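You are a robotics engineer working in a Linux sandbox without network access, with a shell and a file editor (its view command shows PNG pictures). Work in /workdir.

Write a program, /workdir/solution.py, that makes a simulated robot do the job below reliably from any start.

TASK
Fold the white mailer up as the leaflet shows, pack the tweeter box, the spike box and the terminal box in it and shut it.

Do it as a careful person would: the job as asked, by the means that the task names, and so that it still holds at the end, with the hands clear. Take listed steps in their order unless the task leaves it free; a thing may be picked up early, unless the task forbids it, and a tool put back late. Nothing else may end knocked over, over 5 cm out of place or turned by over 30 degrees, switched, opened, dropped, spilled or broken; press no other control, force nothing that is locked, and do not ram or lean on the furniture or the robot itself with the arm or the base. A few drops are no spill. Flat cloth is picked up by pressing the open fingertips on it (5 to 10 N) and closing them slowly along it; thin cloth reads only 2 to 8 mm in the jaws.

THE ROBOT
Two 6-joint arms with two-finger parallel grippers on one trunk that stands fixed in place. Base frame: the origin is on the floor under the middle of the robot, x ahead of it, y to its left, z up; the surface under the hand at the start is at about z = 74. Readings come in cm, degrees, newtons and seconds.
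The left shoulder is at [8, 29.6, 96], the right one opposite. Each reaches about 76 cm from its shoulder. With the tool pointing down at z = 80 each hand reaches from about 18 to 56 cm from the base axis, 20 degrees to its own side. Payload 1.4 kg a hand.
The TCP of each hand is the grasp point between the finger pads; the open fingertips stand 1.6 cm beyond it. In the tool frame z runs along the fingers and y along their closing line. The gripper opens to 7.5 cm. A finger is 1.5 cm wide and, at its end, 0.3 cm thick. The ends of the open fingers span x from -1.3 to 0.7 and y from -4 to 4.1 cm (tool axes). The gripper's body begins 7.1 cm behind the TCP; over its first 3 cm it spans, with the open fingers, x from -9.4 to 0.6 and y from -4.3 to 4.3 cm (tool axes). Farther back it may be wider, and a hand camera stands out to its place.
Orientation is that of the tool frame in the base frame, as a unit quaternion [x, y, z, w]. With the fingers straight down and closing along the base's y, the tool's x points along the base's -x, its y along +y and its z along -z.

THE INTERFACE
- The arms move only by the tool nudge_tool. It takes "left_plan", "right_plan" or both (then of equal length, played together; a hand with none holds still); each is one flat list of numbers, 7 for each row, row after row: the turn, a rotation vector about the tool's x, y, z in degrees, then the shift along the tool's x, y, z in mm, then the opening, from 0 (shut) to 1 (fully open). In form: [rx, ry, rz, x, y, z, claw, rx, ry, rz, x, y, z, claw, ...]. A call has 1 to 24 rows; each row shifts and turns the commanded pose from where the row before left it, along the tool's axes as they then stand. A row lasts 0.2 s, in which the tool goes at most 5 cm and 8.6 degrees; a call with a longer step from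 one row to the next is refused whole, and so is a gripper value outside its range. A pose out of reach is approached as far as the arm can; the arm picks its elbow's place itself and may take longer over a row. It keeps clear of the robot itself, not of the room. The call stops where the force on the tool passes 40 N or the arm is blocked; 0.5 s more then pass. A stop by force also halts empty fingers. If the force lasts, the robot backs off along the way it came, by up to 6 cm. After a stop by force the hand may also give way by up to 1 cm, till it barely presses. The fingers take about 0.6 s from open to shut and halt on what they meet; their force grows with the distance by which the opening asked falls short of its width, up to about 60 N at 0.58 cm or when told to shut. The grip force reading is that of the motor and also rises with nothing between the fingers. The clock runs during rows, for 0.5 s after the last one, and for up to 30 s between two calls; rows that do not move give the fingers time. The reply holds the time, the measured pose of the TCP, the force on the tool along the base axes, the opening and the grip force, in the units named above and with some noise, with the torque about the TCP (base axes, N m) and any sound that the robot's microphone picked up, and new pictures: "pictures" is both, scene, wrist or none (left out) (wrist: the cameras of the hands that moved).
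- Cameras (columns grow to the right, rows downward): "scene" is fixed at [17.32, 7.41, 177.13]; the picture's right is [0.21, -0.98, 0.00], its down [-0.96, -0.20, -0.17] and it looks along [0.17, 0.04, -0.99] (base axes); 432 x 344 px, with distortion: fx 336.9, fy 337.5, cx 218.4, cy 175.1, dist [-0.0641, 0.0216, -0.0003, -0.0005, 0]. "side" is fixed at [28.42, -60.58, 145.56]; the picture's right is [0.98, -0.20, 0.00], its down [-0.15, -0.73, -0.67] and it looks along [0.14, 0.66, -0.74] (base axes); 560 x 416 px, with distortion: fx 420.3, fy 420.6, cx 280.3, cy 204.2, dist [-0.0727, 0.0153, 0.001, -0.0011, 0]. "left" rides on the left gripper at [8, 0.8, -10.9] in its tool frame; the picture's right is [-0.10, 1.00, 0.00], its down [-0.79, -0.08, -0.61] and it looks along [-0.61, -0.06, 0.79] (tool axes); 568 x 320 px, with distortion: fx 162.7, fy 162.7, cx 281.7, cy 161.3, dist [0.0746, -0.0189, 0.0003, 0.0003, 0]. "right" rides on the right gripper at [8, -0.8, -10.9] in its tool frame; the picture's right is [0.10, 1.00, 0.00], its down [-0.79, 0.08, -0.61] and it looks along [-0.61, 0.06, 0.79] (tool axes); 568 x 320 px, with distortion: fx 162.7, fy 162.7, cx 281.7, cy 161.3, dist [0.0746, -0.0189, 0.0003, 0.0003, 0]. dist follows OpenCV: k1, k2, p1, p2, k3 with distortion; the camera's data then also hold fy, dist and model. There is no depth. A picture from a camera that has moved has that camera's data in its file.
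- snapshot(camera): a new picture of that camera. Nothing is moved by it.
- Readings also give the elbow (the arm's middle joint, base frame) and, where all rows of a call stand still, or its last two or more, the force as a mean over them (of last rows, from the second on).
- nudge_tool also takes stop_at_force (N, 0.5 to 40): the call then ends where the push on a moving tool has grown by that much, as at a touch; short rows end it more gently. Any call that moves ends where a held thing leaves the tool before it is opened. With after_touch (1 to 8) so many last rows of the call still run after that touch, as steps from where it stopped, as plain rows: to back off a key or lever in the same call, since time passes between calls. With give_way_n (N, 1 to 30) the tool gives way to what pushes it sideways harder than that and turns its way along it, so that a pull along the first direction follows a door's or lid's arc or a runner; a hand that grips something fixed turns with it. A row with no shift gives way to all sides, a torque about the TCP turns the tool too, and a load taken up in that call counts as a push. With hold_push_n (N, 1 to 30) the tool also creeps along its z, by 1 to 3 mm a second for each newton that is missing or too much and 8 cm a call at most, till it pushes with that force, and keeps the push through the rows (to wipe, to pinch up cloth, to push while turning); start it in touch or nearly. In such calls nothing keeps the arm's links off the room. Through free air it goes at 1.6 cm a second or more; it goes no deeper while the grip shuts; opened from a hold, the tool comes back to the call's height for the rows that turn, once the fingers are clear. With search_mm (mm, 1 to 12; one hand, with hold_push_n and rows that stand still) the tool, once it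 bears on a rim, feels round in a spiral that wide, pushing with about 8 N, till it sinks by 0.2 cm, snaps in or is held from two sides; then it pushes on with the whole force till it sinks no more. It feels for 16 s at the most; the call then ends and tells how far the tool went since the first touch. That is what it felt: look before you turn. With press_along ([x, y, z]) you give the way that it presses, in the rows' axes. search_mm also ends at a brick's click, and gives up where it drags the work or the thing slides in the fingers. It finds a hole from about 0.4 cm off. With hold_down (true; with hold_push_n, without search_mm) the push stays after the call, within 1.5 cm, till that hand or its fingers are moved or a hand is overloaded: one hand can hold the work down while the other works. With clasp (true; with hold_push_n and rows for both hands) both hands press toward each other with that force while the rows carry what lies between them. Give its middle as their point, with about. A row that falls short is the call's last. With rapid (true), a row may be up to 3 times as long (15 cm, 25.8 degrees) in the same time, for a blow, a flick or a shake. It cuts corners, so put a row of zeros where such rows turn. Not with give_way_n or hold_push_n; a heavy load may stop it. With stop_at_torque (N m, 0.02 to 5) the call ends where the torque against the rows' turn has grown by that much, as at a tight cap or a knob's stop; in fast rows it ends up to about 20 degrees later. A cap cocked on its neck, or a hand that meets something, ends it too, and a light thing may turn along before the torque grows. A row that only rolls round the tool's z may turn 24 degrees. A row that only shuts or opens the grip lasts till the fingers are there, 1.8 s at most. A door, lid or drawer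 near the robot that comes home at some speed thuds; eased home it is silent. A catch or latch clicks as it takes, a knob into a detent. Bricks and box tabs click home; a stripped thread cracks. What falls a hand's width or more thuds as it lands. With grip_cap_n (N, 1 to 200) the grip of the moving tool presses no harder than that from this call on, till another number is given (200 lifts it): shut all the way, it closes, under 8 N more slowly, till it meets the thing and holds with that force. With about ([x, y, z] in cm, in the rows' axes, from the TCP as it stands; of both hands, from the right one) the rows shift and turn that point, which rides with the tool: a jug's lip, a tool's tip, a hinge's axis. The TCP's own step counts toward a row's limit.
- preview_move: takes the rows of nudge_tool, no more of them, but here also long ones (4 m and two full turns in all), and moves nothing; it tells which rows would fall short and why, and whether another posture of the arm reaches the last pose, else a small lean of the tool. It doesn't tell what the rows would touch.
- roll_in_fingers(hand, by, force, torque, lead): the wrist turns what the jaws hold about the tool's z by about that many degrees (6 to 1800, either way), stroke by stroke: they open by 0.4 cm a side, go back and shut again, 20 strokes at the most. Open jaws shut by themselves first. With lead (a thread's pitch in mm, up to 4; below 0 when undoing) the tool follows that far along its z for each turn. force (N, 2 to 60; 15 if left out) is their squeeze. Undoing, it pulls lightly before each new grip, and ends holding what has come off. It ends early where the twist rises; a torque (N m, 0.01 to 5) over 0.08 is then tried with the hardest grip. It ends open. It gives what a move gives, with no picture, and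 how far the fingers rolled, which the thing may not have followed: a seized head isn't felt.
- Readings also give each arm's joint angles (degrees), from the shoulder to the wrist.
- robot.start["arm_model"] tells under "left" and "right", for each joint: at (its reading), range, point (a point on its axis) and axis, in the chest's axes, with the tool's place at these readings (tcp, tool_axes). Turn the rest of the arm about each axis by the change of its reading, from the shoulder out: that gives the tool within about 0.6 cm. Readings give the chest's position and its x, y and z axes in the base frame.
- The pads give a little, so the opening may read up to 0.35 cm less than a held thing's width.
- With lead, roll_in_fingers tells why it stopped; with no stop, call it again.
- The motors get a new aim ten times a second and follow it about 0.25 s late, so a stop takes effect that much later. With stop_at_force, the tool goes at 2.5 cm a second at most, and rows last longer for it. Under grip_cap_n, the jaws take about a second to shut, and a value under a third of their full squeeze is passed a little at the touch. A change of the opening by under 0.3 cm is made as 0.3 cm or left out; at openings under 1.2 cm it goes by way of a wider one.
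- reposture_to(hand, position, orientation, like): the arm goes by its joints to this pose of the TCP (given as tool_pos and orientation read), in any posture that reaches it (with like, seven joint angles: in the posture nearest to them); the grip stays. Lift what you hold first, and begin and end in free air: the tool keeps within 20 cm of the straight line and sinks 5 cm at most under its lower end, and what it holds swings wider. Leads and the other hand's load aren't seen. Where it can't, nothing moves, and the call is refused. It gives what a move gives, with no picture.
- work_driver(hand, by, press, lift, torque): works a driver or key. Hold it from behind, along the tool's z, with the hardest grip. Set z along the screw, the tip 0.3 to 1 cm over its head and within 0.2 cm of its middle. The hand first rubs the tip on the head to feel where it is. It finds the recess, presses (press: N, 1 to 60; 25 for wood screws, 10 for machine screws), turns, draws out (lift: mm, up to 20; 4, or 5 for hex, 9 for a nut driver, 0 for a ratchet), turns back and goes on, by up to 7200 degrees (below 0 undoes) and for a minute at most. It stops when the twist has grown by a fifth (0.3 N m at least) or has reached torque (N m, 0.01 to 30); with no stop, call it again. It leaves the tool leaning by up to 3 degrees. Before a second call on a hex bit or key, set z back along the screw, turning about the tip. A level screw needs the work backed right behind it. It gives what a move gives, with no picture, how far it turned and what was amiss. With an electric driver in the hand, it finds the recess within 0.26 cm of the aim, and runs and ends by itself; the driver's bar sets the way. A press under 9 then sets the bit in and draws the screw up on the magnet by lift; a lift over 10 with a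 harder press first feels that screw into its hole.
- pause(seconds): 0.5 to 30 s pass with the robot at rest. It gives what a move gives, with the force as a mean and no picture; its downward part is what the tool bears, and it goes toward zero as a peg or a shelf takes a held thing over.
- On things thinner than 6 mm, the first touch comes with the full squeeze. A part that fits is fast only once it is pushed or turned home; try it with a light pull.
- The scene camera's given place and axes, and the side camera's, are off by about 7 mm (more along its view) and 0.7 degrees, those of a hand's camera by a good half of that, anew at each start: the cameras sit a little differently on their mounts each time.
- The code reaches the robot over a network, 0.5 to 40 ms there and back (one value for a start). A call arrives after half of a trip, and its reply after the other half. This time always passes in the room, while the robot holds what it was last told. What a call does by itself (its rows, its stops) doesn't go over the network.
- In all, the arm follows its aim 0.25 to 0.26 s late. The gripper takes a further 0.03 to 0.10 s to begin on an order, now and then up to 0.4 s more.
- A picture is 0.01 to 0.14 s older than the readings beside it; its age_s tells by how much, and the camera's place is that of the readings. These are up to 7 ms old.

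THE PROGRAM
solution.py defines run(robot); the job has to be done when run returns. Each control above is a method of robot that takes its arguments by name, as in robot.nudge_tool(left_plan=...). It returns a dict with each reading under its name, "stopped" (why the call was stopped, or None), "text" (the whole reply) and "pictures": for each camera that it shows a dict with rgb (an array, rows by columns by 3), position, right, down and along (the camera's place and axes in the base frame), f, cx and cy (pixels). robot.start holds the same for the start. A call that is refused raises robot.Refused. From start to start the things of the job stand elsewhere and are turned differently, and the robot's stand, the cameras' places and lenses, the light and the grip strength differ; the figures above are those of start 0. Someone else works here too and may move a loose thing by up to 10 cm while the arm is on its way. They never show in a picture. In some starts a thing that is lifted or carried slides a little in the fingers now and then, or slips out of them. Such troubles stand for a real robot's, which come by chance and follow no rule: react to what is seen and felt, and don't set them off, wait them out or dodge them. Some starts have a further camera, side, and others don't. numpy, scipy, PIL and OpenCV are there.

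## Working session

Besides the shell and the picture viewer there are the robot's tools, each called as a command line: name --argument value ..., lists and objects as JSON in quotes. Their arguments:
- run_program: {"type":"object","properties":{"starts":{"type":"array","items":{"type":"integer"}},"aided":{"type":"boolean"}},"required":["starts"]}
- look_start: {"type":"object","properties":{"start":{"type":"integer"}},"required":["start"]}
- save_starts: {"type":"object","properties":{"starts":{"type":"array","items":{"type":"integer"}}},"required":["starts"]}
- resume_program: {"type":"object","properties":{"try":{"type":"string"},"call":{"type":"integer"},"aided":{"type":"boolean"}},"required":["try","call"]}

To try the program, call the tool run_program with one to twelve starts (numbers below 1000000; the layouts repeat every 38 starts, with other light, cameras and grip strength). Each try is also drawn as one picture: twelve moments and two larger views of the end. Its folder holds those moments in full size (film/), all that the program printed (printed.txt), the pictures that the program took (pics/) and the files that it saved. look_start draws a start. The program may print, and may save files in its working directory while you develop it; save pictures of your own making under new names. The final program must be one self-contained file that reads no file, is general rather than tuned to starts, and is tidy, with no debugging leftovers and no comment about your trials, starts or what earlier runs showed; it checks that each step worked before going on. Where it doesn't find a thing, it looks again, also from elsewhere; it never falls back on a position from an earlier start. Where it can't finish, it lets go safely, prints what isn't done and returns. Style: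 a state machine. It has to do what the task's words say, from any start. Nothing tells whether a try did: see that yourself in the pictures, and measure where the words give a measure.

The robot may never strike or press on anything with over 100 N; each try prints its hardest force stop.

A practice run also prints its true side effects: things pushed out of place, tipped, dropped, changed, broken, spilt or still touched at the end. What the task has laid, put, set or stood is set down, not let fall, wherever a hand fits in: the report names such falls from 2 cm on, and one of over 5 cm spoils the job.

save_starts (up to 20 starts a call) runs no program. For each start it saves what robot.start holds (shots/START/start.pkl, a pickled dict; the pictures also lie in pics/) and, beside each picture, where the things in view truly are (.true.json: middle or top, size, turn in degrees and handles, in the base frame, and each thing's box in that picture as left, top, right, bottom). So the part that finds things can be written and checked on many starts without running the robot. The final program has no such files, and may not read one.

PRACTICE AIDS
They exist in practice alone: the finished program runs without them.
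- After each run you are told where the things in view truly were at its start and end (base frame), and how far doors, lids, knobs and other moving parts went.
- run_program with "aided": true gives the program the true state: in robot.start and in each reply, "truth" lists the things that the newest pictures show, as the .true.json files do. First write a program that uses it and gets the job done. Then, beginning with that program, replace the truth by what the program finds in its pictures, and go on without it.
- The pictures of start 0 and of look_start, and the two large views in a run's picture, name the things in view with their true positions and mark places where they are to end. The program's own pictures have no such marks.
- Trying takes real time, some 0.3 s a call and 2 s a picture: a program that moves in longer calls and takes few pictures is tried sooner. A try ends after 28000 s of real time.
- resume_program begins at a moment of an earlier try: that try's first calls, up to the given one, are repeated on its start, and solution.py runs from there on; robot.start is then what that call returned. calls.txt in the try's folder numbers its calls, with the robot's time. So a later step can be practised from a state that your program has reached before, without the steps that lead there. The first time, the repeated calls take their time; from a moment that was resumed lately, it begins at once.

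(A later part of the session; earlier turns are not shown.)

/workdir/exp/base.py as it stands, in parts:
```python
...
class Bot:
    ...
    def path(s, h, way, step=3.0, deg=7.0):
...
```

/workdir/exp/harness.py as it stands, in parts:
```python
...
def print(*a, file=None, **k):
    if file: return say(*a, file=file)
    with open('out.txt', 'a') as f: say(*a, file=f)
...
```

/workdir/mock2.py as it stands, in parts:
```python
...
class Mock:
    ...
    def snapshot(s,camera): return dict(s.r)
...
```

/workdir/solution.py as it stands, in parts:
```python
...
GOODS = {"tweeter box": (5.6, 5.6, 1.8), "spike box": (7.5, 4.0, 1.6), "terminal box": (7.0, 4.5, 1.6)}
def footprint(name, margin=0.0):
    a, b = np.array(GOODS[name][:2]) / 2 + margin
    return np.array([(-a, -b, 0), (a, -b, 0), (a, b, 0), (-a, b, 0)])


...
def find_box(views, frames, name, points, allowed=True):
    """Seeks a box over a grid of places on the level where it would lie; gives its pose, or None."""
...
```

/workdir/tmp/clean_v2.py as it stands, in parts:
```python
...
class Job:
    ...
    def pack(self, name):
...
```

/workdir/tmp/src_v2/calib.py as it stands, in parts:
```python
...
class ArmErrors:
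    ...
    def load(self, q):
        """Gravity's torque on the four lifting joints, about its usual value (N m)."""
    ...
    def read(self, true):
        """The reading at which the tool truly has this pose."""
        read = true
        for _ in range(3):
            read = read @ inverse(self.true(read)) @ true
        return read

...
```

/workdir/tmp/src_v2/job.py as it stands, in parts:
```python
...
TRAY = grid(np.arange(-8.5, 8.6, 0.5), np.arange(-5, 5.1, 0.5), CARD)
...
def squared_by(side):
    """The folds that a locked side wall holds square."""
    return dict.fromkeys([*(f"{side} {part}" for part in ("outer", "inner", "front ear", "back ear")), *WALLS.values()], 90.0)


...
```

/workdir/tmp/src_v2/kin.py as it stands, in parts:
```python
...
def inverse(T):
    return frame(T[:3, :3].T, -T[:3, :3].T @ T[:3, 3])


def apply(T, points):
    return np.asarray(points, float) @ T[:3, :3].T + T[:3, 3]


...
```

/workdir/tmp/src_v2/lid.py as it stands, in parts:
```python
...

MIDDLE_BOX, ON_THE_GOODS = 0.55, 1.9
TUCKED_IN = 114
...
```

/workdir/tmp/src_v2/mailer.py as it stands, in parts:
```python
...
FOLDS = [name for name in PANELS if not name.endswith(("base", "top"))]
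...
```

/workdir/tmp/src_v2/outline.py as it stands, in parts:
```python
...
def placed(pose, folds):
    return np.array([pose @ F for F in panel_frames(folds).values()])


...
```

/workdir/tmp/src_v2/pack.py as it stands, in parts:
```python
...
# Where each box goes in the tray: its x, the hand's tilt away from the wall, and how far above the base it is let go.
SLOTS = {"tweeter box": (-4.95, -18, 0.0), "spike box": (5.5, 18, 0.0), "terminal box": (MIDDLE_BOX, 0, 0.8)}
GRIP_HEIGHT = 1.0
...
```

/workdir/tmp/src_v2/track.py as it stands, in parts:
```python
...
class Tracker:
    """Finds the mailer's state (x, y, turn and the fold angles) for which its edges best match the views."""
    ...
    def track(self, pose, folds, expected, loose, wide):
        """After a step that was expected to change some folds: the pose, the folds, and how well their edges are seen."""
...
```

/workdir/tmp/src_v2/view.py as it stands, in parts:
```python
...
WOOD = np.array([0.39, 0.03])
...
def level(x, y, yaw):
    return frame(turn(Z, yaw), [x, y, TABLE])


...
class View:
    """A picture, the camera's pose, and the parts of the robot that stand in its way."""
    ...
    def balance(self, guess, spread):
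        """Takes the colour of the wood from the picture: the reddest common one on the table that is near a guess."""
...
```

```bash
cd /workdir && cat src/view.py | head -90; sed -n 1,60p src/eyes.py; cat tl.py | head -40; grep -n "def track" -A45 src/track.py
```

```text
# ---- Pictures

TABLE = 74.0
WOOD = np.array([0.39, 0.03])
ROBOT_PLATE = np.array([[-12.0, -47.0, 83.5], [17.0, 47.0, 89.5]])


def grid(xs, ys, z):
    return np.stack(np.meshgrid(xs, ys, [z], indexing="ij"), -1)[:, :, 0].astype(float)


def level(x, y, yaw):
    return frame(turn(Z, yaw), [x, y, TABLE])


def yaw_of(T):
    return math.degrees(math.atan2(T[1, 0], T[0, 0]))


def crosses_block(eye, points, block):
    """Whether the lines from the eye to the points pass through a block (its lowest and highest corner)."""
    ray = points - eye
    t = (np.asarray(block)[:, None] - eye) / np.where(np.abs(ray) < 1e-9, 1e-9, ray)
    return np.maximum(t.min(0).max(-1), 0.0) < np.minimum(t.max(0).min(-1), 1.0)


def gripper_blocks(opening):
    inner, wide = opening / 2 - 0.2, max(4.8, opening / 2 + 3.1)
    fingers = [[(back, s * inner, z0), (0.7, s * (inner + thick), z1)]
               for s in (-1, 1) for back, thick, z0, z1 in ((-2.2, 1.3, 0.3, 1.9), (-4.0, 2.2, -1.3, 0.3), (-8.5, 3.1, -6, -1.3))]
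    return fingers + [[(-9.4, -wide, -9.2), (0.9, wide, -4.6)], [(-7.6, -3.4, -17), (-1.0, 3.4, -9)]]


class View:
    """A picture, the camera's pose, and the parts of the robot that stand in its way."""

    def __init__(self, picture):
        self.focal = np.array([picture["f"], picture.get("fy", picture["f"])], float)
        self.centre = np.array([picture["cx"], picture["cy"]], float)
        self.lens = np.array(picture.get("dist", np.zeros(5)), float)
        axes = np.array([picture["right"], picture["down"], picture["along"]], float).T
        self.given = self.pose = frame(Rot.from_matrix(axes).as_matrix(), picture["position"])
        self.rgb = np.asarray(picture["rgb"], np.float32) + 4
        self.size = np.array(self.rgb.shape[1::-1])
        self.blocks, self.spheres = [(np.eye(4), ROBOT_PLATE)], []
        self.wood = WOOD

    def project(self, points, pose=None):
        pose = self.pose if pose is None else pose
        p = (points - pose[:3, 3]) @ pose[:3, :3]
        x, y = (p[..., k] / np.maximum(p[..., 2], 0.5) for k in (0, 1))
        k1, k2, p1, p2, k3 = self.lens
        r = np.minimum(x * x + y * y, 4.2)
        scale = 1 + r * (k1 + r * (k2 + r * k3))
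        return np.stack([x * scale + 2 * p1 * x * y + p2 * (r + 2 * x * x),
                         y * scale + 2 * p2 * x * y + p1 * (r + 2 * y * y)], -1) * self.focal + self.centre

    def sees(self, points):
        """Which points lie in the picture and are not hidden by the robot."""
        shape, points, eye = points.shape[:-1], points.reshape(-1, 3), self.pose[:3, 3]
        pixels, ray = self.project(points), points - eye
        seen = (ray @ self.pose[:3, 2] > 1) & (pixels > 1).all(1) & (pixels < self.size - 2).all(1)
        for T, block in self.blocks:
            seen &= ~crosses_block(apply(inverse(T), eye), apply(inverse(T), points), block)
        for centres, radii in self.spheres:
            v, length = centres - eye, np.linalg.norm(ray, axis=1, keepdims=True)
            along = ray @ v.T / length
            seen &= ~(((v * v).sum(1) - along ** 2 < radii ** 2) & (along > 0) & (along < length)).any(1)
        return seen.reshape(shape)

    def looks_down_on(self, points):
        ray = self.pose[:3, 3] - points
        return ray[..., 2] > 0.3 * np.linalg.norm(ray, axis=-1)

    def sample(self, pixels, image=None):
        image = self.rgb if image is None else image
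        flat = pixels.reshape(-1, pixels.shape[-2], 2).astype(np.float32)
        values = cv2.remap(image, flat, None, cv2.INTER_LINEAR, borderMode=cv2.BORDER_REPLICATE)
        return values.reshape(pixels.shape[:-1] + image.shape[2:])

    def tint(self, rgb):
        """How much redder and how much greener than the table's wood colours are."""
        r, g, b = np.moveaxis(np.log(rgb), -1, 0)
        return r - b - self.wood[0], 2 * g - r - b - self.wood[1]

    def unlike_wood(self, rgb):
        red, green = self.tint(rgb)
        return np.clip((np.hypot(red, 0.7 * green) - 0.06) / 0.2, 0, 1)


# ---- Taking pictures and calibrating


def mirrored(T, hand):
    """A pose given for the left hand, as it is for this hand."""
    flip = np.diag([1.0, -SIDES[hand], 1.0, 1.0])
    return flip @ T @ flip


def gazing(x, y, z, heading, lean, roll):
    return frame(turn(turn(Z, heading) @ -Y, lean) @ turn(Z, roll) @ aimed(-Z, -X), [x, y, z])


ASIDE = frame(turn(Z, 35) @ aimed(leaning(X, 15), -X), [27, 45, 101])
CALIBRATION_POSES = [gazing(*numbers) for numbers in (
    (42, 22, 84, 150, 15, -30), (51, 18, 87, 45, 25, -30), (36, 27, 84, 30, 50, -135), (32, 23, 87, -90, 0, -135),
    (45, 6, 90, -60, 80, -135), (34, 11, 90, -15, 75, -75), (44, 33, 86, -30, 65, -60), (48, 25, 87, -75, 55, -75),
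    (37, 12, 82, -105, 55, -75), (35, 23, 84, -60, 75, 30), (38, 5, 97, -45, 45, 60), (38, 12, 82, -135, 35, 45))]


class Eyes:
    """Takes pictures and knows where the cameras truly are."""

    def __init__(self, rig):
        first = {camera: View(picture) for camera, picture in rig.robot.start["pictures"].items()}
        self.rig, self.woods = rig, {camera: view.balance(WOOD, 0.35) for camera, view in first.items()}
        self.fixed = {camera: view.given for camera, view in first.items() if camera not in HANDS}

    def look(self, *cameras):
        self.rig.call("pause", seconds=0.5)
        views = []
        for camera in cameras:
            view = View(self.rig.call("snapshot", camera=camera)["pictures"][camera])
            view.camera, view.arms = camera, {hand: (arm.reading, arm.opening) for hand, arm in self.rig.arms.items()}
            views.append(self.place(view))
        return views

    def place(self, view):
        """Gives a view the best known pose of its camera and of the arms."""
        view.blocks, view.spheres = view.blocks[:1], []
        view.pose = self.fixed.get(view.camera)
        for hand, (reading, opening) in view.arms.items():
            arm = self.rig.arms[hand]
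            tool = arm.errors.true(reading)
            centres, radii = arm.kin.spheres(tool)
            if hand == view.camera:
                view.pose = arm.errors.camera(reading, view.given)
                view.blocks += [(tool, block) for block in gripper_blocks(opening)]
                centres, radii = centres[arm.kin.HAND:], radii[arm.kin.HAND:]
            view.spheres.append((centres, radii + 1.0))
        view.balance(self.woods[view.camera], 0.1)
        return view

    def calibrate(self, hand_views, fixed_views, blank):
        """Learns the arms' errors and the cameras' places from views of the flat blank; gives the blank's pose."""
        arms = [arm.errors for arm in self.rig.arms.values()]
        for reaches in ((22, 14, 8, 4, 3), (6, 3, 3)):
            for errors in arms:
import json,os,pickle,numpy as np,cv2
def truth(i):
    T={}
    for c in ['scene','side','left','right']:
        p=f'/workdir/shots/{i}/pics/000_{c}.true.json'
        if os.path.exists(p):
            for t in json.load(open(p))['things']: T[t['name']]=t
    return T
def start(i): return pickle.load(open(f'/workdir/shots/{i}/start.pkl','rb'))
from scipy.spatial.transform import Rotation as Rot
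LOC={'front wall':(0,-5.9),'back wall':(0,5.9),'lid':(0,13.22),'tuck flap':(0,24.66)}
CEN={'front wall':(0,-9.52),'back wall':(0,9.57),'lid':(0,18.96),'tuck flap':(0,27.99)}
for s,n in((-1,'left'),(1,'right')):
    LOC.update({n+' front ear':(s*9.99,-9.63),n+' back ear':(s*9.99,9.63),n+' outer wall':(s*10.33,0),n+' wall top':(s*17.63,0),n+' inner wall':(s*18.31,0),n+' lid wing':(s*9.22,18.78)})
    CEN.update({n+' front ear':(s*12.64,-9.42),n+' back ear':(s*12.64,9.42),n+' outer wall':(s*14.0,0),n+' wall top':(s*17.985,0),n+' inner wall':(s*21.91,0),n+' lid wing':(s*11.94,18.93)})
def flatpose(T):
    A=[(0,0)];B=[T['white mailer']['centre'][:2]]
    for n in LOC:
        t=T.get('white mailer '+n)
        if t: A+=[LOC[n],CEN[n]];B+=[t['pivot'][:2],t['centre'][:2]]
    A=np.array(A);B=np.array(B);a=A-A.mean(0);b=B-B.mean(0)
    th=np.arctan2((a[:,0]*b[:,1]-a[:,1]*b[:,0]).sum(),(a*b).sum())
    R=np.array([[np.cos(th),-np.sin(th)],[np.sin(th),np.cos(th)]])
    return np.r_[B.mean(0)-R@A.mean(0),th]
def proj(p,P):
    R=np.array([p['right'],p['down'],p['along']]); X=(P-np.array(p['position']))@R.T
    x=X[...,0]/X[...,2]; y=X[...,1]/X[...,2]; k1,k2,p1,p2,k3=p['dist']; r2=x*x+y*y; f=1+k1*r2+k2*r2*r2+k3*r2**3
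    return np.stack([p['f']*(x*f+2*p1*x*y+p2*(r2+2*x*x))+p['cx'],p['fy']*(y*f+p1*(r2+2*y*y)+2*p2*x*y)+p['cy']],-1)
204:    def track(self, pose, folds, expected, loose, wide):
205-        """After a step that was expected to change some folds: the pose, the folds, and how well their edges are seen."""
206-        guesses, order = [{**folds, **expected}] + [folds] * bool(expected), [*expected, *(name for name in FOLDS if name in loose)]
207-        _, state, self.guess = max((self.search(pose, guess, order, wide) for guess in guesses), key=lambda found: found[0])
208-        for step in (0.1, 0.05):
209-            state = self.shift(state, self.maps, 3 * step, step, np.arange(-2, 3) * 4 * step, True)
210-            for name in FOLDS:
211-                if name in order and self.is_free(state, name):
212-                    state = self.polish(state, name, True)
213-        if state[3 + FOLDS.index("lid")] > 72:
214-            state = self.seated(state)
215-        lines = [m.lines(self.frames(state[None]), slice(None)) for m in self.maps]
216-        quality = sum(m.support(*line, False)[0] for m, line in zip(self.maps, lines)) / sum(line[2].sum() for line in lines)
217-        return level(*state[:3]), dict(zip(FOLDS, state[3:])), quality
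```

```bash
cd /workdir && cat > tmp/boxes.py <<'E'
exec(open('/workdir/off.py').read())
import json
from multiprocessing import Pool
def view(f):
    j=json.load(open(f[:-4]+'.json')); j['rgb']=cv2.imread(f)[...,::-1]; v=View(j); v.camera='scene'; v.balance(WOOD,0.35); return v
def one(d):
    fs=sorted(glob.glob(d+'/pics/*.png'),key=lambda f:int(os.path.basename(f).split('_')[0]))
    lefts=[k for k,f in enumerate(fs) if f.endswith('_left.png')]
    scene=lambda k:[f for f in fs[:k] if f.endswith('scene.png')][-1]
    out=d.split('start')[-1]+': '
    for k in ((-7,-4) if d.endswith('217') else (-5,-2)):
        v=view(scene(lefts[k])); folds={**dict.fromkeys(FOLDS,0.0),**squared_by('left'),**squared_by('right')}
        if k in(-2,-4): folds.update({'lid':-13,'tuck':56,'left wing':95,'right wing':95})
        else: folds['lid']=-17
        pose=level(39.5,0,-90)
        for _ in range(2): pose,f,q=Tracker([v]).track(pose,folds,{},{'lid'},True)
        for n in GOODS:
            b=find_box([v],placed(pose,f),n,apply(pose,TRAY))
            if b is None: out+=n[:2]+' none; '; continue
            r=inverse(pose)@b; c=apply(r,footprint(n))
            out+='%s x%5.1f y%5.1f front%5.1f; '%(n[:2],r[0,3],r[1,3],c[:,1].min())
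        out+='q%.2f | '%q
    return out
if __name__=='__main__':
    with Pool(4) as p:
        for o in p.map(one,sorted(glob.glob(f'/workdir/runs/{sys.argv[1]}_start*'))): print(o)
E
time python3 tmp/boxes.py 153; grep -n "def lid_frames" -B3 -A8 src/lid.py; sed -n 1,60p src/mailer.py
```

```text
212: tw x -5.4 y -0.3 front -3.3; sp none; te x  0.6 y -1.5 front -5.1; q0.40 | tw x -5.2 y -0.0 front -3.1; sp none; te x  0.7 y  0.3 front -3.3; q0.35 | 
213: tw none; sp none; te x  0.7 y  0.4 front -3.2; q0.43 | tw none; sp x  5.7 y  0.9 front -2.9; te x  0.7 y  1.4 front -2.2; q0.39 | 
214: tw none; sp none; te x  0.3 y  0.2 front -3.3; q0.40 | tw none; sp none; te x  0.5 y  0.8 front -2.7; q0.34 | 
215: tw none; sp none; te x  0.4 y  1.6 front -1.9; q0.42 | tw none; sp none; te x  0.6 y  0.9 front -2.6; q0.37 | 
216: tw none; sp none; te x  0.7 y  0.6 front -3.0; q0.38 | tw none; sp none; te x  0.7 y  1.1 front -2.4; q0.31 | 
217: tw x -5.6 y  0.4 front -2.6; sp none; te x  0.3 y  0.6 front -3.0; q0.41 | tw none; sp none; te x  0.5 y  0.9 front -2.7; q0.36 | 
218: tw none; sp none; te x  0.6 y  0.4 front -3.2; q0.40 | tw none; sp none; te x  0.7 y  1.0 front -2.6; q0.33 | 
219: tw none; sp none; te x -0.2 y -0.3 front -3.9; q0.37 | tw none; sp none; te x -0.1 y  0.5 front -3.2; q0.32 | 
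220: tw none; sp none; te none; q0.40 | tw none; sp none; te x  1.0 y  1.3 front -2.3; q0.33 | 
221: tw none; sp none; te x  0.3 y  0.1 front -3.5; q0.40 | tw none; sp none; te x  0.3 y  0.6 front -2.9; q0.35 | 
222: tw none; sp none; te x -0.6 y -1.2 front -3.5; q0.39 | tw none; sp none; te x  0.7 y  0.6 front -3.0; q0.32 | 
223: tw none; sp none; te x  0.6 y -1.1 front -4.7; q0.29 | tw none; sp none; te none; q0.38 | 
7-LID_HINGE = np.array([5.9, 7.47])
8-
9-
10:def lid_frames(lid, tuck=0.0):
11-    return panel_frames({"back": 90, "lid": lid, "tuck": tuck})
12-
13-
14-def side_on(s, lean):
15-    """Fingers that reach in from side s along a flap's faces, in the axes of the flat blank."""
16-    return aimed(np.dot(cos_sin(lean), [-Y, -s * X]), s * X - Y)
17-
18-


# ---- The model of the mailer

CARD = 0.3
SIDES = {"left": -1, "right": 1}
WALLS = {-1: "front", 1: "back"}


def blank_panels():
    """The flat blank, in cm about the middle of its base, y toward the lid: parent, hinge point, way out, outline."""
    def across(half, y0, y1):
        return [(-half, y0), (half, y0), (half, y1), (-half, y1)]

    tuck = [(8.7, 24.66), (8.7, 29.0), (8.45, 30.05), (7.5, 31.03), (6.4, 31.3)]
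    panels = {
        "base": (None, None, None, across(10.33, -5.9, 5.9)),
        "front": ("base", (0, -5.9), -Y, across(9.99, -13.15, -5.9)),
        "back": ("base", (0, 5.9), Y, across(9.99, 5.9, 13.22)),
        "lid": ("back", (0, 13.22), Y, across(9.22, 13.22, 24.66)),
        "tuck": ("lid", (0, 24.66), Y, tuck + [(-x, y) for x, y in tuck[::-1]]),
    }
    ear = [(9.99, 6.15), (15.35, 6.15), (15.35, 11.35), (12.8, 12.8), (9.99, 12.95)]
    right = {
        "front ear": ("front", (9.99, -9.6), [(x, -y) for x, y in ear[::-1]]),
        "back ear": ("back", (9.99, 9.6), ear),
        "outer": ("base", (10.33, 0), [(10.33, -6.02), (17.63, -6.02), (17.63, 6.02), (10.33, 6.02)]),
        "top": ("outer", (17.63, 0), [(17.63, -6.02), (18.31, -5.6), (18.31, 5.6), (17.63, 6.02)]),
        "inner": ("top", (18.31, 0), [(18.31, -5.6), (25.3, -5.3), (25.3, 5.3), (18.31, 5.6)]),
        "wing": ("lid", (9.22, 18.8), [(9.22, 13.5), (10.9, 13.96), (12.2, 14.6), (13.55, 15.8), (15.5, 18.3),
                                      (15.5, 21.7), (9.22, 23.95)]),
    }
    for side, s in SIDES.items():
        for name, (parent, (px, py), outline) in right.items():
            parent = f"{side} {parent}" if parent in right else parent
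            panels[f"{side} {name}"] = (parent, (s * px, py), s * X, [(s * x, y) for x, y in outline[::s]])
    return panels


PANELS = blank_panels()
FOLDS = [name for name in PANELS if not name.endswith(("base", "top"))]
OUTLINES = {name: np.array([(x, y, CARD / 2) for x, y in panel[3]]) for name, panel in PANELS.items()}
HINGES = {name: [hinge((*point, CARD / 2), np.cross(out, Z), angle) - np.eye(4) for angle in (90, 180)]
          for name, (parent, point, out, _) in PANELS.items() if parent}


def panel_frames(folds):
    """For fold angles (degrees, 0 flat; numbers or arrays), the motion that takes each panel from the flat blank to its place.

    The narrow top of a side wall is taken to be bent as far as its inner part."""
    frames = {"base": np.eye(4)}
    for name, (quarter, half) in HINGES.items():
        angle = np.radians(folds.get(name.replace("top", "inner"), 0.0))[..., None, None]
        frames[name] = frames[PANELS[name][0]] @ (np.eye(4) + np.sin(angle) * (quarter - half / 2) + (1 - np.cos(angle)) * half / 2)
    return frames


def depth_inside(outline, points):
    """How far points lie inside a convex outline (below 0 outside)."""
    a = outline[:, :2]
real	3m40.980s
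user	6m39.746s
sys	0m33.571s
```

```bash
cd /workdir && ls runs/153_start217/pics | grep png | tail -44 | tr '\n' ' '; cat > tmp/v217.py <<'E'
import cv2,json,numpy as np,glob,os
d='/workdir/runs/153_start217/pics/'
def crop(f,half,p=(39,0,79)):
    j=json.load(open(f[:-4]+'.json')); p=np.array(p)-j['position']
    u=int(j['cx']+j['f']*(p@j['right'])/(p@j['along'])); v=int(j['cy']+j['f']*(p@j['down'])/(p@j['along']))
    im=cv2.copyMakeBorder(cv2.imread(f),200,200,200,200,cv2.BORDER_CONSTANT)
    t=cv2.resize(im[v+200-half:v+200+half,u+200-half:u+200+half],(300,300),interpolation=cv2.INTER_CUBIC)
    cv2.putText(t,os.path.basename(f),(4,18),0,0.6,(0,255,255),1); return t
fs=sorted(glob.glob(d+'*_scene.png'),key=lambda f:int(os.path.basename(f).split('_')[0]))[-15:-3]
T=[crop(f,52) for f in fs]
cv2.imwrite('/workdir/tmp/a.png',np.vstack([np.hstack(T[k:k+4]) for k in (0,4,8)]))
E
python3 tmp/v217.py; sed -n 19,94p src/lid.py
```

```text
547_scene.png 548_side.png 549_left.png 550_right.png 556_right.png 558_right.png 573_scene.png 574_side.png 575_left.png 576_right.png 582_right.png 584_right.png 600_scene.png 601_side.png 602_left.png 603_right.png 619_scene.png 620_side.png 621_left.png 622_right.png 634_scene.png 635_side.png 636_left.png 637_right.png 649_scene.png 650_side.png 651_left.png 652_right.png 670_scene.png 671_right.png 676_scene.png 677_right.png 696_scene.png 697_side.png 698_left.png 699_right.png 707_scene.png 708_side.png 709_left.png 710_right.png 718_scene.png 719_side.png 720_left.png 721_right.png def crease_tuck(rig, s, lid, top=113):
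    """While the other hand holds the packed tray down, takes the tuck by its faces and bends it over; the lid keeps its place."""
    hand, holder, upright = HAND_AT[s], HAND_AT[-s], -16
    R = turn(X, 16) @ aimed(leaning(s * X, 25), -s * X)
    way = [standing([-s * 13, -3.5, 13], R), standing([-s * 3, -2, 10], R)]

    def grip(lid_angle, tuck=0.0, back=0.0):
        return lid_frames(lid_angle, tuck)["tuck"] @ tip_at([s * (4.5 + back), 26.5, CARD / 2], side_on(s, 68))

    def bent(lid_angle, tuck, down=3.0, ahead=-1.7):
        F, T = lid_frames(lid_angle)["lid"], grip(lid_angle, tuck)
        on_crease = apply(inverse(T), apply(F, [s * 4.5, 24.66, 0]))
        return shifted(rig.pushing(hand, T, F[:3, :3] @ [0, -down, ahead], on_crease), *lag)

    hold_base(rig, holder, MIDDLE_BOX - 0.8 * s, -0.4, R, -16 * Z, way, ON_THE_GOODS)
    rig.travel({hand: [grip(lid, back=16), grip(lid, back=8)]}, 5)
    rig.move({hand: grip(lid)}, step=2)
    rig.settle(hand, grip(lid), 2, 0.3)
    lag = rig.lag(hand)
    rig.move({hand: [0] * 2}, grip_cap_n=200)
    rig.move({hand: [bent(lid, 0, 2, 0)] + [bent(lid + (upright - lid) * a / 60, a) for a in range(10, 61, 10)]}, step=1.5)
    rig.move({hand: [bent(upright, a) for a in range(70, 101, 10)]}, step=1.5)
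    _, y, z = apply(rig.pose(hand) @ inverse(grip(0)), [0, 5.9, 18.9])
    yielded = np.clip(math.degrees(math.atan2(5.9 - y, z - 7.47)) - upright, -5, 15)
    rig.move({hand: bent(upright, top + yielded)}, step=1.5)
    rig.move({hand: [bent(upright, 90, 2, -1), bent(upright, 75, 1, -0.5), bent(upright, 63, 0, 0)]}, step=1.5)
    rig.move({hand: [3, 3, shifted(rig.aim(hand), x=s * 10)]}, step=2)
    rest(rig, hand, by_way_of=[shifted(rig.aim(hand), x=s * 8, y=-3)])
    rig.move({holder: [rig.pose(holder), *way[::-1]]}, step=2.5)
    rest(rig, holder)


def onto_the_goods(s):
    """A way for the hand of side s under the tuck and down on the middle box."""
    def leant(lean, x, y, z):
        return standing([MIDDLE_BOX + s * (0.9 + x), y, ON_THE_GOODS + z], turn(Y, s * 8) @ aimed(leaning(Y, lean), -Y))

    return [leant(30, 16, -3.8, 7.9), leant(30, 0, -3.8, 6.7), leant(35, 0, -1.6, 3.4), leant(39.5, 0, 0.5, 0)]


def fold_wing(rig, s, lid):
    """While the other hand holds the packed tray down, sweeps a wing round and pinches it against the lid."""
    hand, holder = HAND_AT[s], HAND_AT[-s]
    F, R = lid_frames(lid + 9)["lid"], side_on(s, 78)

    def key(out, front, back, push=0.0):
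        opening = max(0, front - back)
        T = F @ tip_at([s * (9.22 + out), 18.8, CARD / 2 + front - opening / 2], R)
        return rig.pushing(hand, T, F[:3, :3] @ unit([-s * front, 0, out]) * push), opening

    *way, held = onto_the_goods(-s)
    rig.travel({holder: way}, 0)
    hold(rig, holder, held, -15 * Z)
    before = key(3.6, -4, 0)[0]
    rig.travel({hand: [shifted(before, x=s * 9, y=-8), shifted(before, x=s * 7)]}, 0)
    rig.move({hand: before}, step=2)
    rig.move({hand: [key(3.6, 0, 0, 1), key(3.3, 2.2, -1, 2), key(2.4, 3.5, -2.5, 2), key(0.8, 3.9, -3, 2), key(-1, 3.5, -3, 2),
                     key(-2.3, 2.4, -2, 2), key(-3.1, 1.2, -1, 1), key(-3.4, 0.5, -0.5), key(-3.4, 0.5, -0.5)]}, step=1.2, grip_cap_n=200)
    rig.call("pause", seconds=1)
    rig.move({hand: [key(-3, 1.2, -1.5), key(-2, 2.6, -2), key(1, 3, -2.5), key(9, 3, -2.5)]}, step=1.5)
    rig.move({holder: [rig.pose(holder)] + [shifted(T, z=0.6) for T in way[::-1]]}, step=2.5)
    rest(rig, *HANDS)


def astride(s, lid, tuck, on_tuck, on_lid=None, tilt=None, opening=None):
    """Pose and opening with one fingertip on the tuck and the other on the lid, so far from their crease, or level with it."""
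    F = lid_frames(lid, tuck)
    front = apply(F["tuck"], [s * 1.5, 24.66 + on_tuck, 0])
    back = None if on_lid is None else apply(F["lid"], [s * 1.5, 24.66 - on_lid, 0])
    if tilt is not None:
        across = np.array([0, *cos_sin(tilt)]) * opening
        front, back = (front, front + across) if back is None else (back - across, back)
    line, lean = back - front, np.interp(lid, [0, 41], [40, 15])
    return tip_at((front + back) / 2, turn(line, s * lean) @ aimed(np.cross(line, X), s * X), (0.3, 0)), np.linalg.norm(line)
```

View /workdir/tmp/a.png

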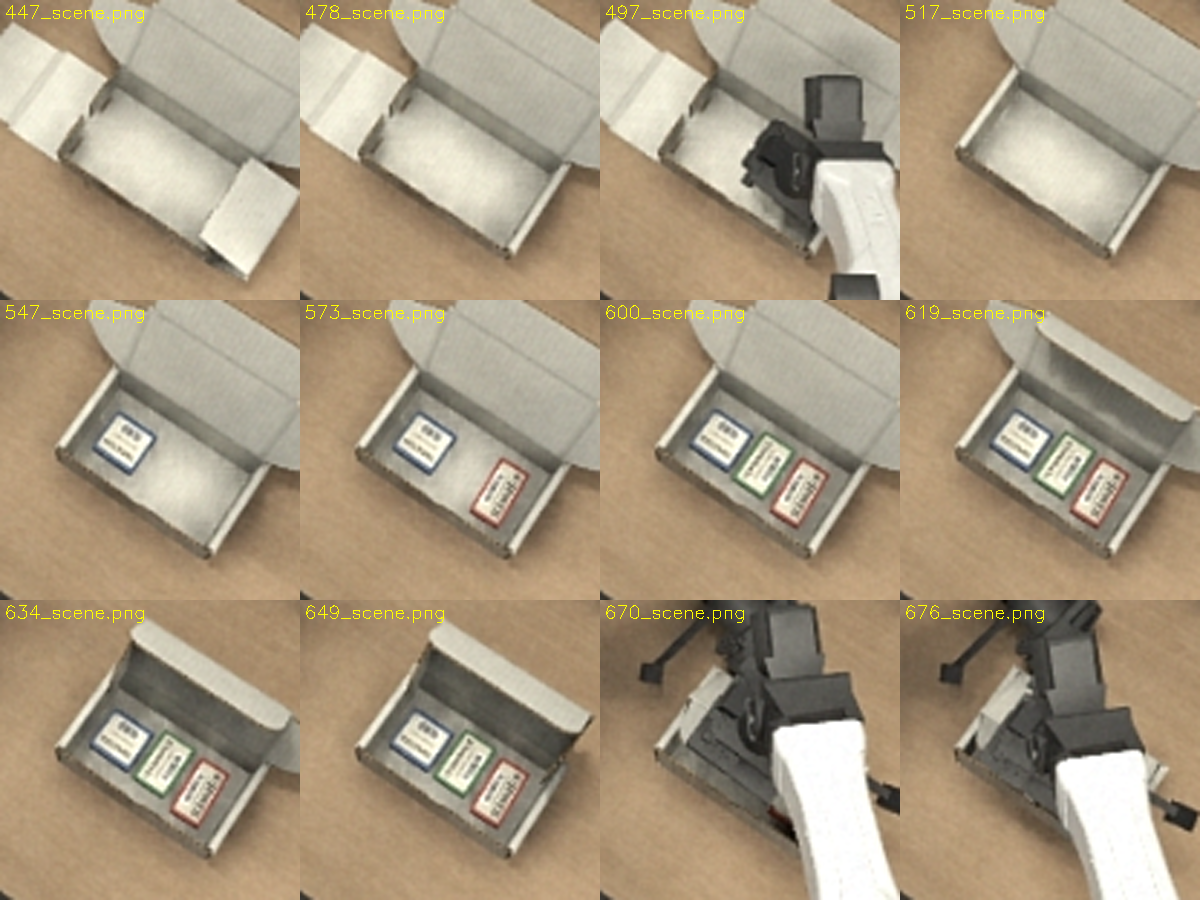

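```bash
cd /workdir && cmp solution.py tmp/clean_v2.py && cat > solution.py <<'E'
def run(robot):
    seen = {}
    for c in ("scene", "side", "left", "right"):
        r = robot.snapshot(camera=c)
        tr = r["truth"]
        for t in (tr["things"] if isinstance(tr, dict) else tr):
            seen[t["name"]] = t
    for n, t in seen.items():
        if any(k in n for k in ("lid", "tuck", "box", "wall top")) or n == "white mailer":
            print({k: v for k, v in t.items() if k not in ("box", "handles")})
E
```

```text
(no output)
```

resume_program --try "153_start217" --call 657 --aided true

```text
start 217: the program ran to its end; ended at 1066 s after 4 calls; force stops 0; side effects: none; picture: runs/154_start217/film.png
truly, at the start (base frame, cm): white mailer middle [30.1, 6.2, 74.1], turned -99.0 degrees; tweeter box middle [41.8, 37.3, 74.9], turned -43.0 degrees; white mailer inside top [30.5, 6.2, 74.3], turned -99.0 degrees; spike box middle [31.1, -32.8, 74.8], turned -104.0 degrees; terminal box middle [39.9, -20.6, 74.8], turned 5.0 degrees; white mailer right inner wall middle [26.8, -15.4, 74.1], turned to 0.0 degrees (shut 90.0, open 0.0); white mailer right back ear middle [37.5, -7.7, 74.1], turned to 0.0 degrees (shut 90.0, open 0.0); white mailer right wall top middle [27.4, -11.5, 74.1], turned to 0.0 degrees (shut 90.0, open 0.0); white mailer right outer wall middle [28.0, -7.6, 74.1], turned to -0.0 degrees (shut 90.0, open 0.0); white mailer left outer wall middle [32.3, 20.1, 74.1], turned to -0.0 degrees (shut 90.0, open 0.0); white mailer left front ear middle [22.8, 20.2, 74.1], turned to -0.0 degrees (shut 90.0, open 0.0); white mailer left wall top middle [32.9, 24.0, 74.1], turned to 0.0 degrees (shut 90.0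, open 0.0); white mailer right lid wing middle [47.0, -8.4, 74.1], turned to 0.0 degrees (shut 90.0, open 0.0); white mailer left back ear middle [41.4, 17.3, 74.1], turned to 0.0 degrees (shut 90.0, open 0.0); white mailer front wall middle [20.7, 7.7, 74.1], turned to -0.0 degrees (shut 90.0, open 0.0); white mailer left inner wall middle [33.5, 27.9, 74.1], turned to 0.0 degrees (shut 90.0, open 0.0)
truly, at the end (base frame, cm): tweeter box middle [39.6, 4.7, 75.2], turned 89.0 degrees; spike box middle [39.5, -6.3, 75.1], turned -178.0 degrees; terminal box middle [40.1, -1.1, 75.1], turned 0.0 degrees; white mailer right wall top middle [39.3, -10.7, 81.5], turned to 89.1 degrees (shut 90.0, open 0.0); white mailer left wall top middle [39.3, 9.3, 81.5], turned to 89.2 degrees (shut 90.0, open 0.0); white mailer right lid wing middle [39.0, -9.7, 79.8], turned to 95.0 degrees (shut 90.0, open 0.0); white mailer right outer wall middle [39.3, -11.1, 77.8], turned to 89.6 degrees (shut 90.0, open 0.0); white mailer left lid wing middle [39.0, 8.1, 79.8], turned to 97.8 degrees (shut 90.0, open 0.0); white mailer left outer wall middle [39.3, 9.7, 77.8], turned to 89.6 degrees (shut 90.0, open 0.0); white mailer right inner wall middle [39.3, -10.3, 77.9], turned to 90.3 degrees (shut 90.0, open 0.0); white mailer lid middle [39.4, -0.7, 82.4], turned to 79.2 degrees (shut 90.0, open 0.0); white mailer tuck flap middle [33.7, -0.7, 80.1], turned to 98.8 degrees (shut 90.0, open 0.0); white mailer front wall middle [33.4, -0.7, 77.8], turned to 89.3 degrees (shut 90.0, open 0.0); red plug middle [43.8, -55.6, 74.7], turned -90.0 degrees; white mailer back wall middle [45.1, -0.7, 77.8], turned to 90.9 degrees (shut 90.0, open 0.0); red lead middle [31.4, -58.0,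 74.3]
truly, parts that move: white mailer right inner wall turns from 90 (shut) to 0 (open) degrees: 0 at the start, 0 to 131.3 on the way, 90.3 at the end; white mailer right back ear turns from 90 (shut) to 0 (open) degrees: 0 at the start, -72.5 to 158.2 on the way, 89.5 at the end; white mailer right wall top turns from 90 (shut) to 0 (open) degrees: 0 at the start, -0.6 to 91 on the way, 89.1 at the end; white mailer right outer wall turns from 90 (shut) to 0 (open) degrees: -0 at the start, -0 to 90.4 on the way, 89.6 at the end; white mailer left outer wall turns from 90 (shut) to 0 (open) degrees: -0 at the start, -0 to 90.4 on the way, 89.6 at the end; white mailer left front ear turns from 90 (shut) to 0 (open) degrees: -0 at the start, -69.9 to 155.7 on the way, 89.5 at the end; white mailer left wall top turns from 90 (shut) to 0 (open) degrees: 0 at the start, -0.6 to 90.8 on the way, 89.2 at the end; white mailer right lid wing turns from 90 (shut) to 0 (open) degrees: 0 at the start, 0 to 167.6 on the way, 95 at the end
{'name': 'white mailer', 'centre': [39.3, -0.7, 74.1], 'size': [20.6, 11.8, 0.3], 'yaw': -90.0, 'tilt': 0, 'foot_top_z': [74.0, 74.3]}
{'name': 'tweeter box', 'centre': [39.6, 4.7, 75.2], 'size': [5.6, 5.6, 1.8], 'yaw': 89.0, 'tilt': 0, 'foot_top_z': [74.3, 76.1]}
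{'name': 'spike box', 'centre': [39.5, -6.3, 75.1], 'size': [7.5, 4.0, 1.6], 'yaw': -178.0, 'tilt': 0, 'foot_top_z': [74.3, 75.9]}
{'name': 'terminal box', 'centre': [40.1, -1.1, 75.1], 'size': [7.0, 4.5, 1.6], 'yaw': 0.0, 'tilt': 0, 'foot_top_z': [74.3, 75.9]}
{'name': 'white mailer right wall top', 'centre': [39.3, -10.7, 81.5], 'moves': 'turns', 'axis': [-1.0, 0.0, 0.0], 'pivot': [39.3, -11.1, 81.4], 'now': 89.1, 'shut_open': [90.0, 0.0]}
{'name': 'white mailer left wall top', 'centre': [39.3, 9.3, 81.5], 'moves': 'turns', 'axis': [1.0, 0.0, 0.0], 'pivot': [39.3, 9.7, 81.4], 'now': 89.2, 'shut_open': [90.0, 0.0]}
{'name': 'white mailer right lid wing', 'centre': [39.0, -9.7, 79.8], 'moves': 'turns', 'axis': [0.99, 0.0, -0.17], 'pivot': [39.6, -9.9, 82.4], 'now': 95.0, 'shut_open': [90.0, 0.0]}
{'name': 'white mailer left lid wing', 'centre': [39.0, 8.1, 79.8], 'moves': 'turns', 'axis': [-0.99, 0.0, 0.17], 'pivot': [39.6, 8.5, 82.4], 'now': 97.8, 'shut_open': [90.0, 0.0]}
{'name': 'white mailer lid', 'centre': [39.4, -0.7, 82.4], 'moves': 'turns', 'axis': [0.0, -1.0, 0.0], 'pivot': [45.1, -0.7, 81.4], 'now': 79.2, 'shut_open': [90.0, 0.0]}
{'name': 'white mailer tuck flap', 'centre': [33.7, -0.7, 80.1], 'moves': 'turns', 'axis': [0.0, -1.0, 0.0], 'pivot': [33.8, -0.7, 83.4], 'now': 98.8, 'shut_open': [90.0, 0.0]}
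```

```bash
cd /workdir && cp tmp/clean_v2.py solution.py; cat runs/154_start217/printed.txt | cut -c1-330
```

```text
{'name': 'white mailer', 'centre': [39.3, -0.7, 74.1], 'size': [20.6, 11.8, 0.3], 'yaw': -90.0, 'tilt': 0, 'foot_top_z': [74.0, 74.3]}
{'name': 'tweeter box', 'centre': [39.6, 4.7, 75.2], 'size': [5.6, 5.6, 1.8], 'yaw': 89.0, 'tilt': 0, 'foot_top_z': [74.3, 76.1]}
{'name': 'spike box', 'centre': [39.5, -6.3, 75.1], 'size': [7.5, 4.0, 1.6], 'yaw': -178.0, 'tilt': 0, 'foot_top_z': [74.3, 75.9]}
{'name': 'terminal box', 'centre': [40.1, -1.1, 75.1], 'size': [7.0, 4.5, 1.6], 'yaw': 0.0, 'tilt': 0, 'foot_top_z': [74.3, 75.9]}
{'name': 'white mailer right wall top', 'centre': [39.3, -10.7, 81.5], 'moves': 'turns', 'axis': [-1.0, 0.0, 0.0], 'pivot': [39.3, -11.1, 81.4], 'now': 89.1, 'shut_open': [90.0, 0.0]}
{'name': 'white mailer left wall top', 'centre': [39.3, 9.3, 81.5], 'moves': 'turns', 'axis': [1.0, 0.0, 0.0], 'pivot': [39.3, 9.7, 81.4], 'now': 89.2, 'shut_open': [90.0, 0.0]}
{'name': 'white mailer right lid wing', 'centre': [39.0, -9.7, 79.8], 'moves': 'turns', 'axis': [0.99, 0.0, -0.17], 'pivot': [39.6, -9.9, 82.4], 'now': 95.0, 'shut_open': [90.0, 0.0]}
{'name': 'white mailer left lid wing', 'centre': [39.0, 8.1, 79.8], 'moves': 'turns', 'axis': [-0.99, 0.0, 0.17], 'pivot': [39.6, 8.5, 82.4], 'now': 97.8, 'shut_open': [90.0, 0.0]}
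{'name': 'white mailer lid', 'centre': [39.4, -0.7, 82.4], 'moves': 'turns', 'axis': [0.0, -1.0, 0.0], 'pivot': [45.1, -0.7, 81.4], 'now': 79.2, 'shut_open': [90.0, 0.0]}
{'name': 'white mailer tuck flap', 'centre': [33.7, -0.7, 80.1], 'moves': 'turns', 'axis': [0.0, -1.0, 0.0], 'pivot': [33.8, -0.7, 83.4], 'now': 98.8, 'shut_open': [90.0, 0.0]}
```

```bash
cd /workdir && python3 - <<'E'
import re
def sub(f,a,b):
    s=open(f).read(); assert s.count(a)==1,(f,a,s.count(a)); open(f,'w').write(s.replace(a,b))
sub('src/lid.py','MIDDLE_BOX, ON_THE_GOODS = 0.55, 1.9','MIDDLE_BOX, ON_THE_GOODS = 0.8, 1.9')
sub('src/lid.py','MIDDLE_BOX - 0.8 * s','MIDDLE_BOX - s')
sub('src/lid.py','MIDDLE_BOX + s * (0.9 + x)','MIDDLE_BOX + s * (1.1 + x)')
sub('src/pack.py','"tweeter box": (-4.95, -18, 0.0), "spike box": (5.5, 18, 0.0)','"tweeter box": (-4.65, -18, 0.0), "spike box": (5.55, 18, 0.0)')
E
./mk.sh src/{kin,calib,mailer,view,outline,track,rig,eyes,table,goods,fold,lid,plan,pack,job}.py && diff solution.py tmp/clean_v2.py; python3 -c "import ast;ast.parse(open('solution.py').read())" && cp solution.py tmp/clean_v3.py
```

```text
1559c1559
< MIDDLE_BOX, ON_THE_GOODS = 0.8, 1.9
---
> MIDDLE_BOX, ON_THE_GOODS = 0.55, 1.9
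1587c1587
<     hold_base(rig, holder, MIDDLE_BOX - s, -0.4, R, -16 * Z, way, ON_THE_GOODS)
---
>     hold_base(rig, holder, MIDDLE_BOX - 0.8 * s, -0.4, R, -16 * Z, way, ON_THE_GOODS)
1608c1608
<         return standing([MIDDLE_BOX + s * (1.1 + x), y, ON_THE_GOODS + z], turn(Y, s * 8) @ aimed(leaning(Y, lean), -Y))
---
>         return standing([MIDDLE_BOX + s * (0.9 + x), y, ON_THE_GOODS + z], turn(Y, s * 8) @ aimed(leaning(Y, lean), -Y))
1857c1857
< SLOTS = {"tweeter box": (-4.65, -18, 0.0), "spike box": (5.55, 18, 0.0), "terminal box": (MIDDLE_BOX, 0, 0.8)}
---
> SLOTS = {"tweeter box": (-4.95, -18, 0.0), "spike box": (5.5, 18, 0.0), "terminal box": (MIDDLE_BOX, 0, 0.8)}
```

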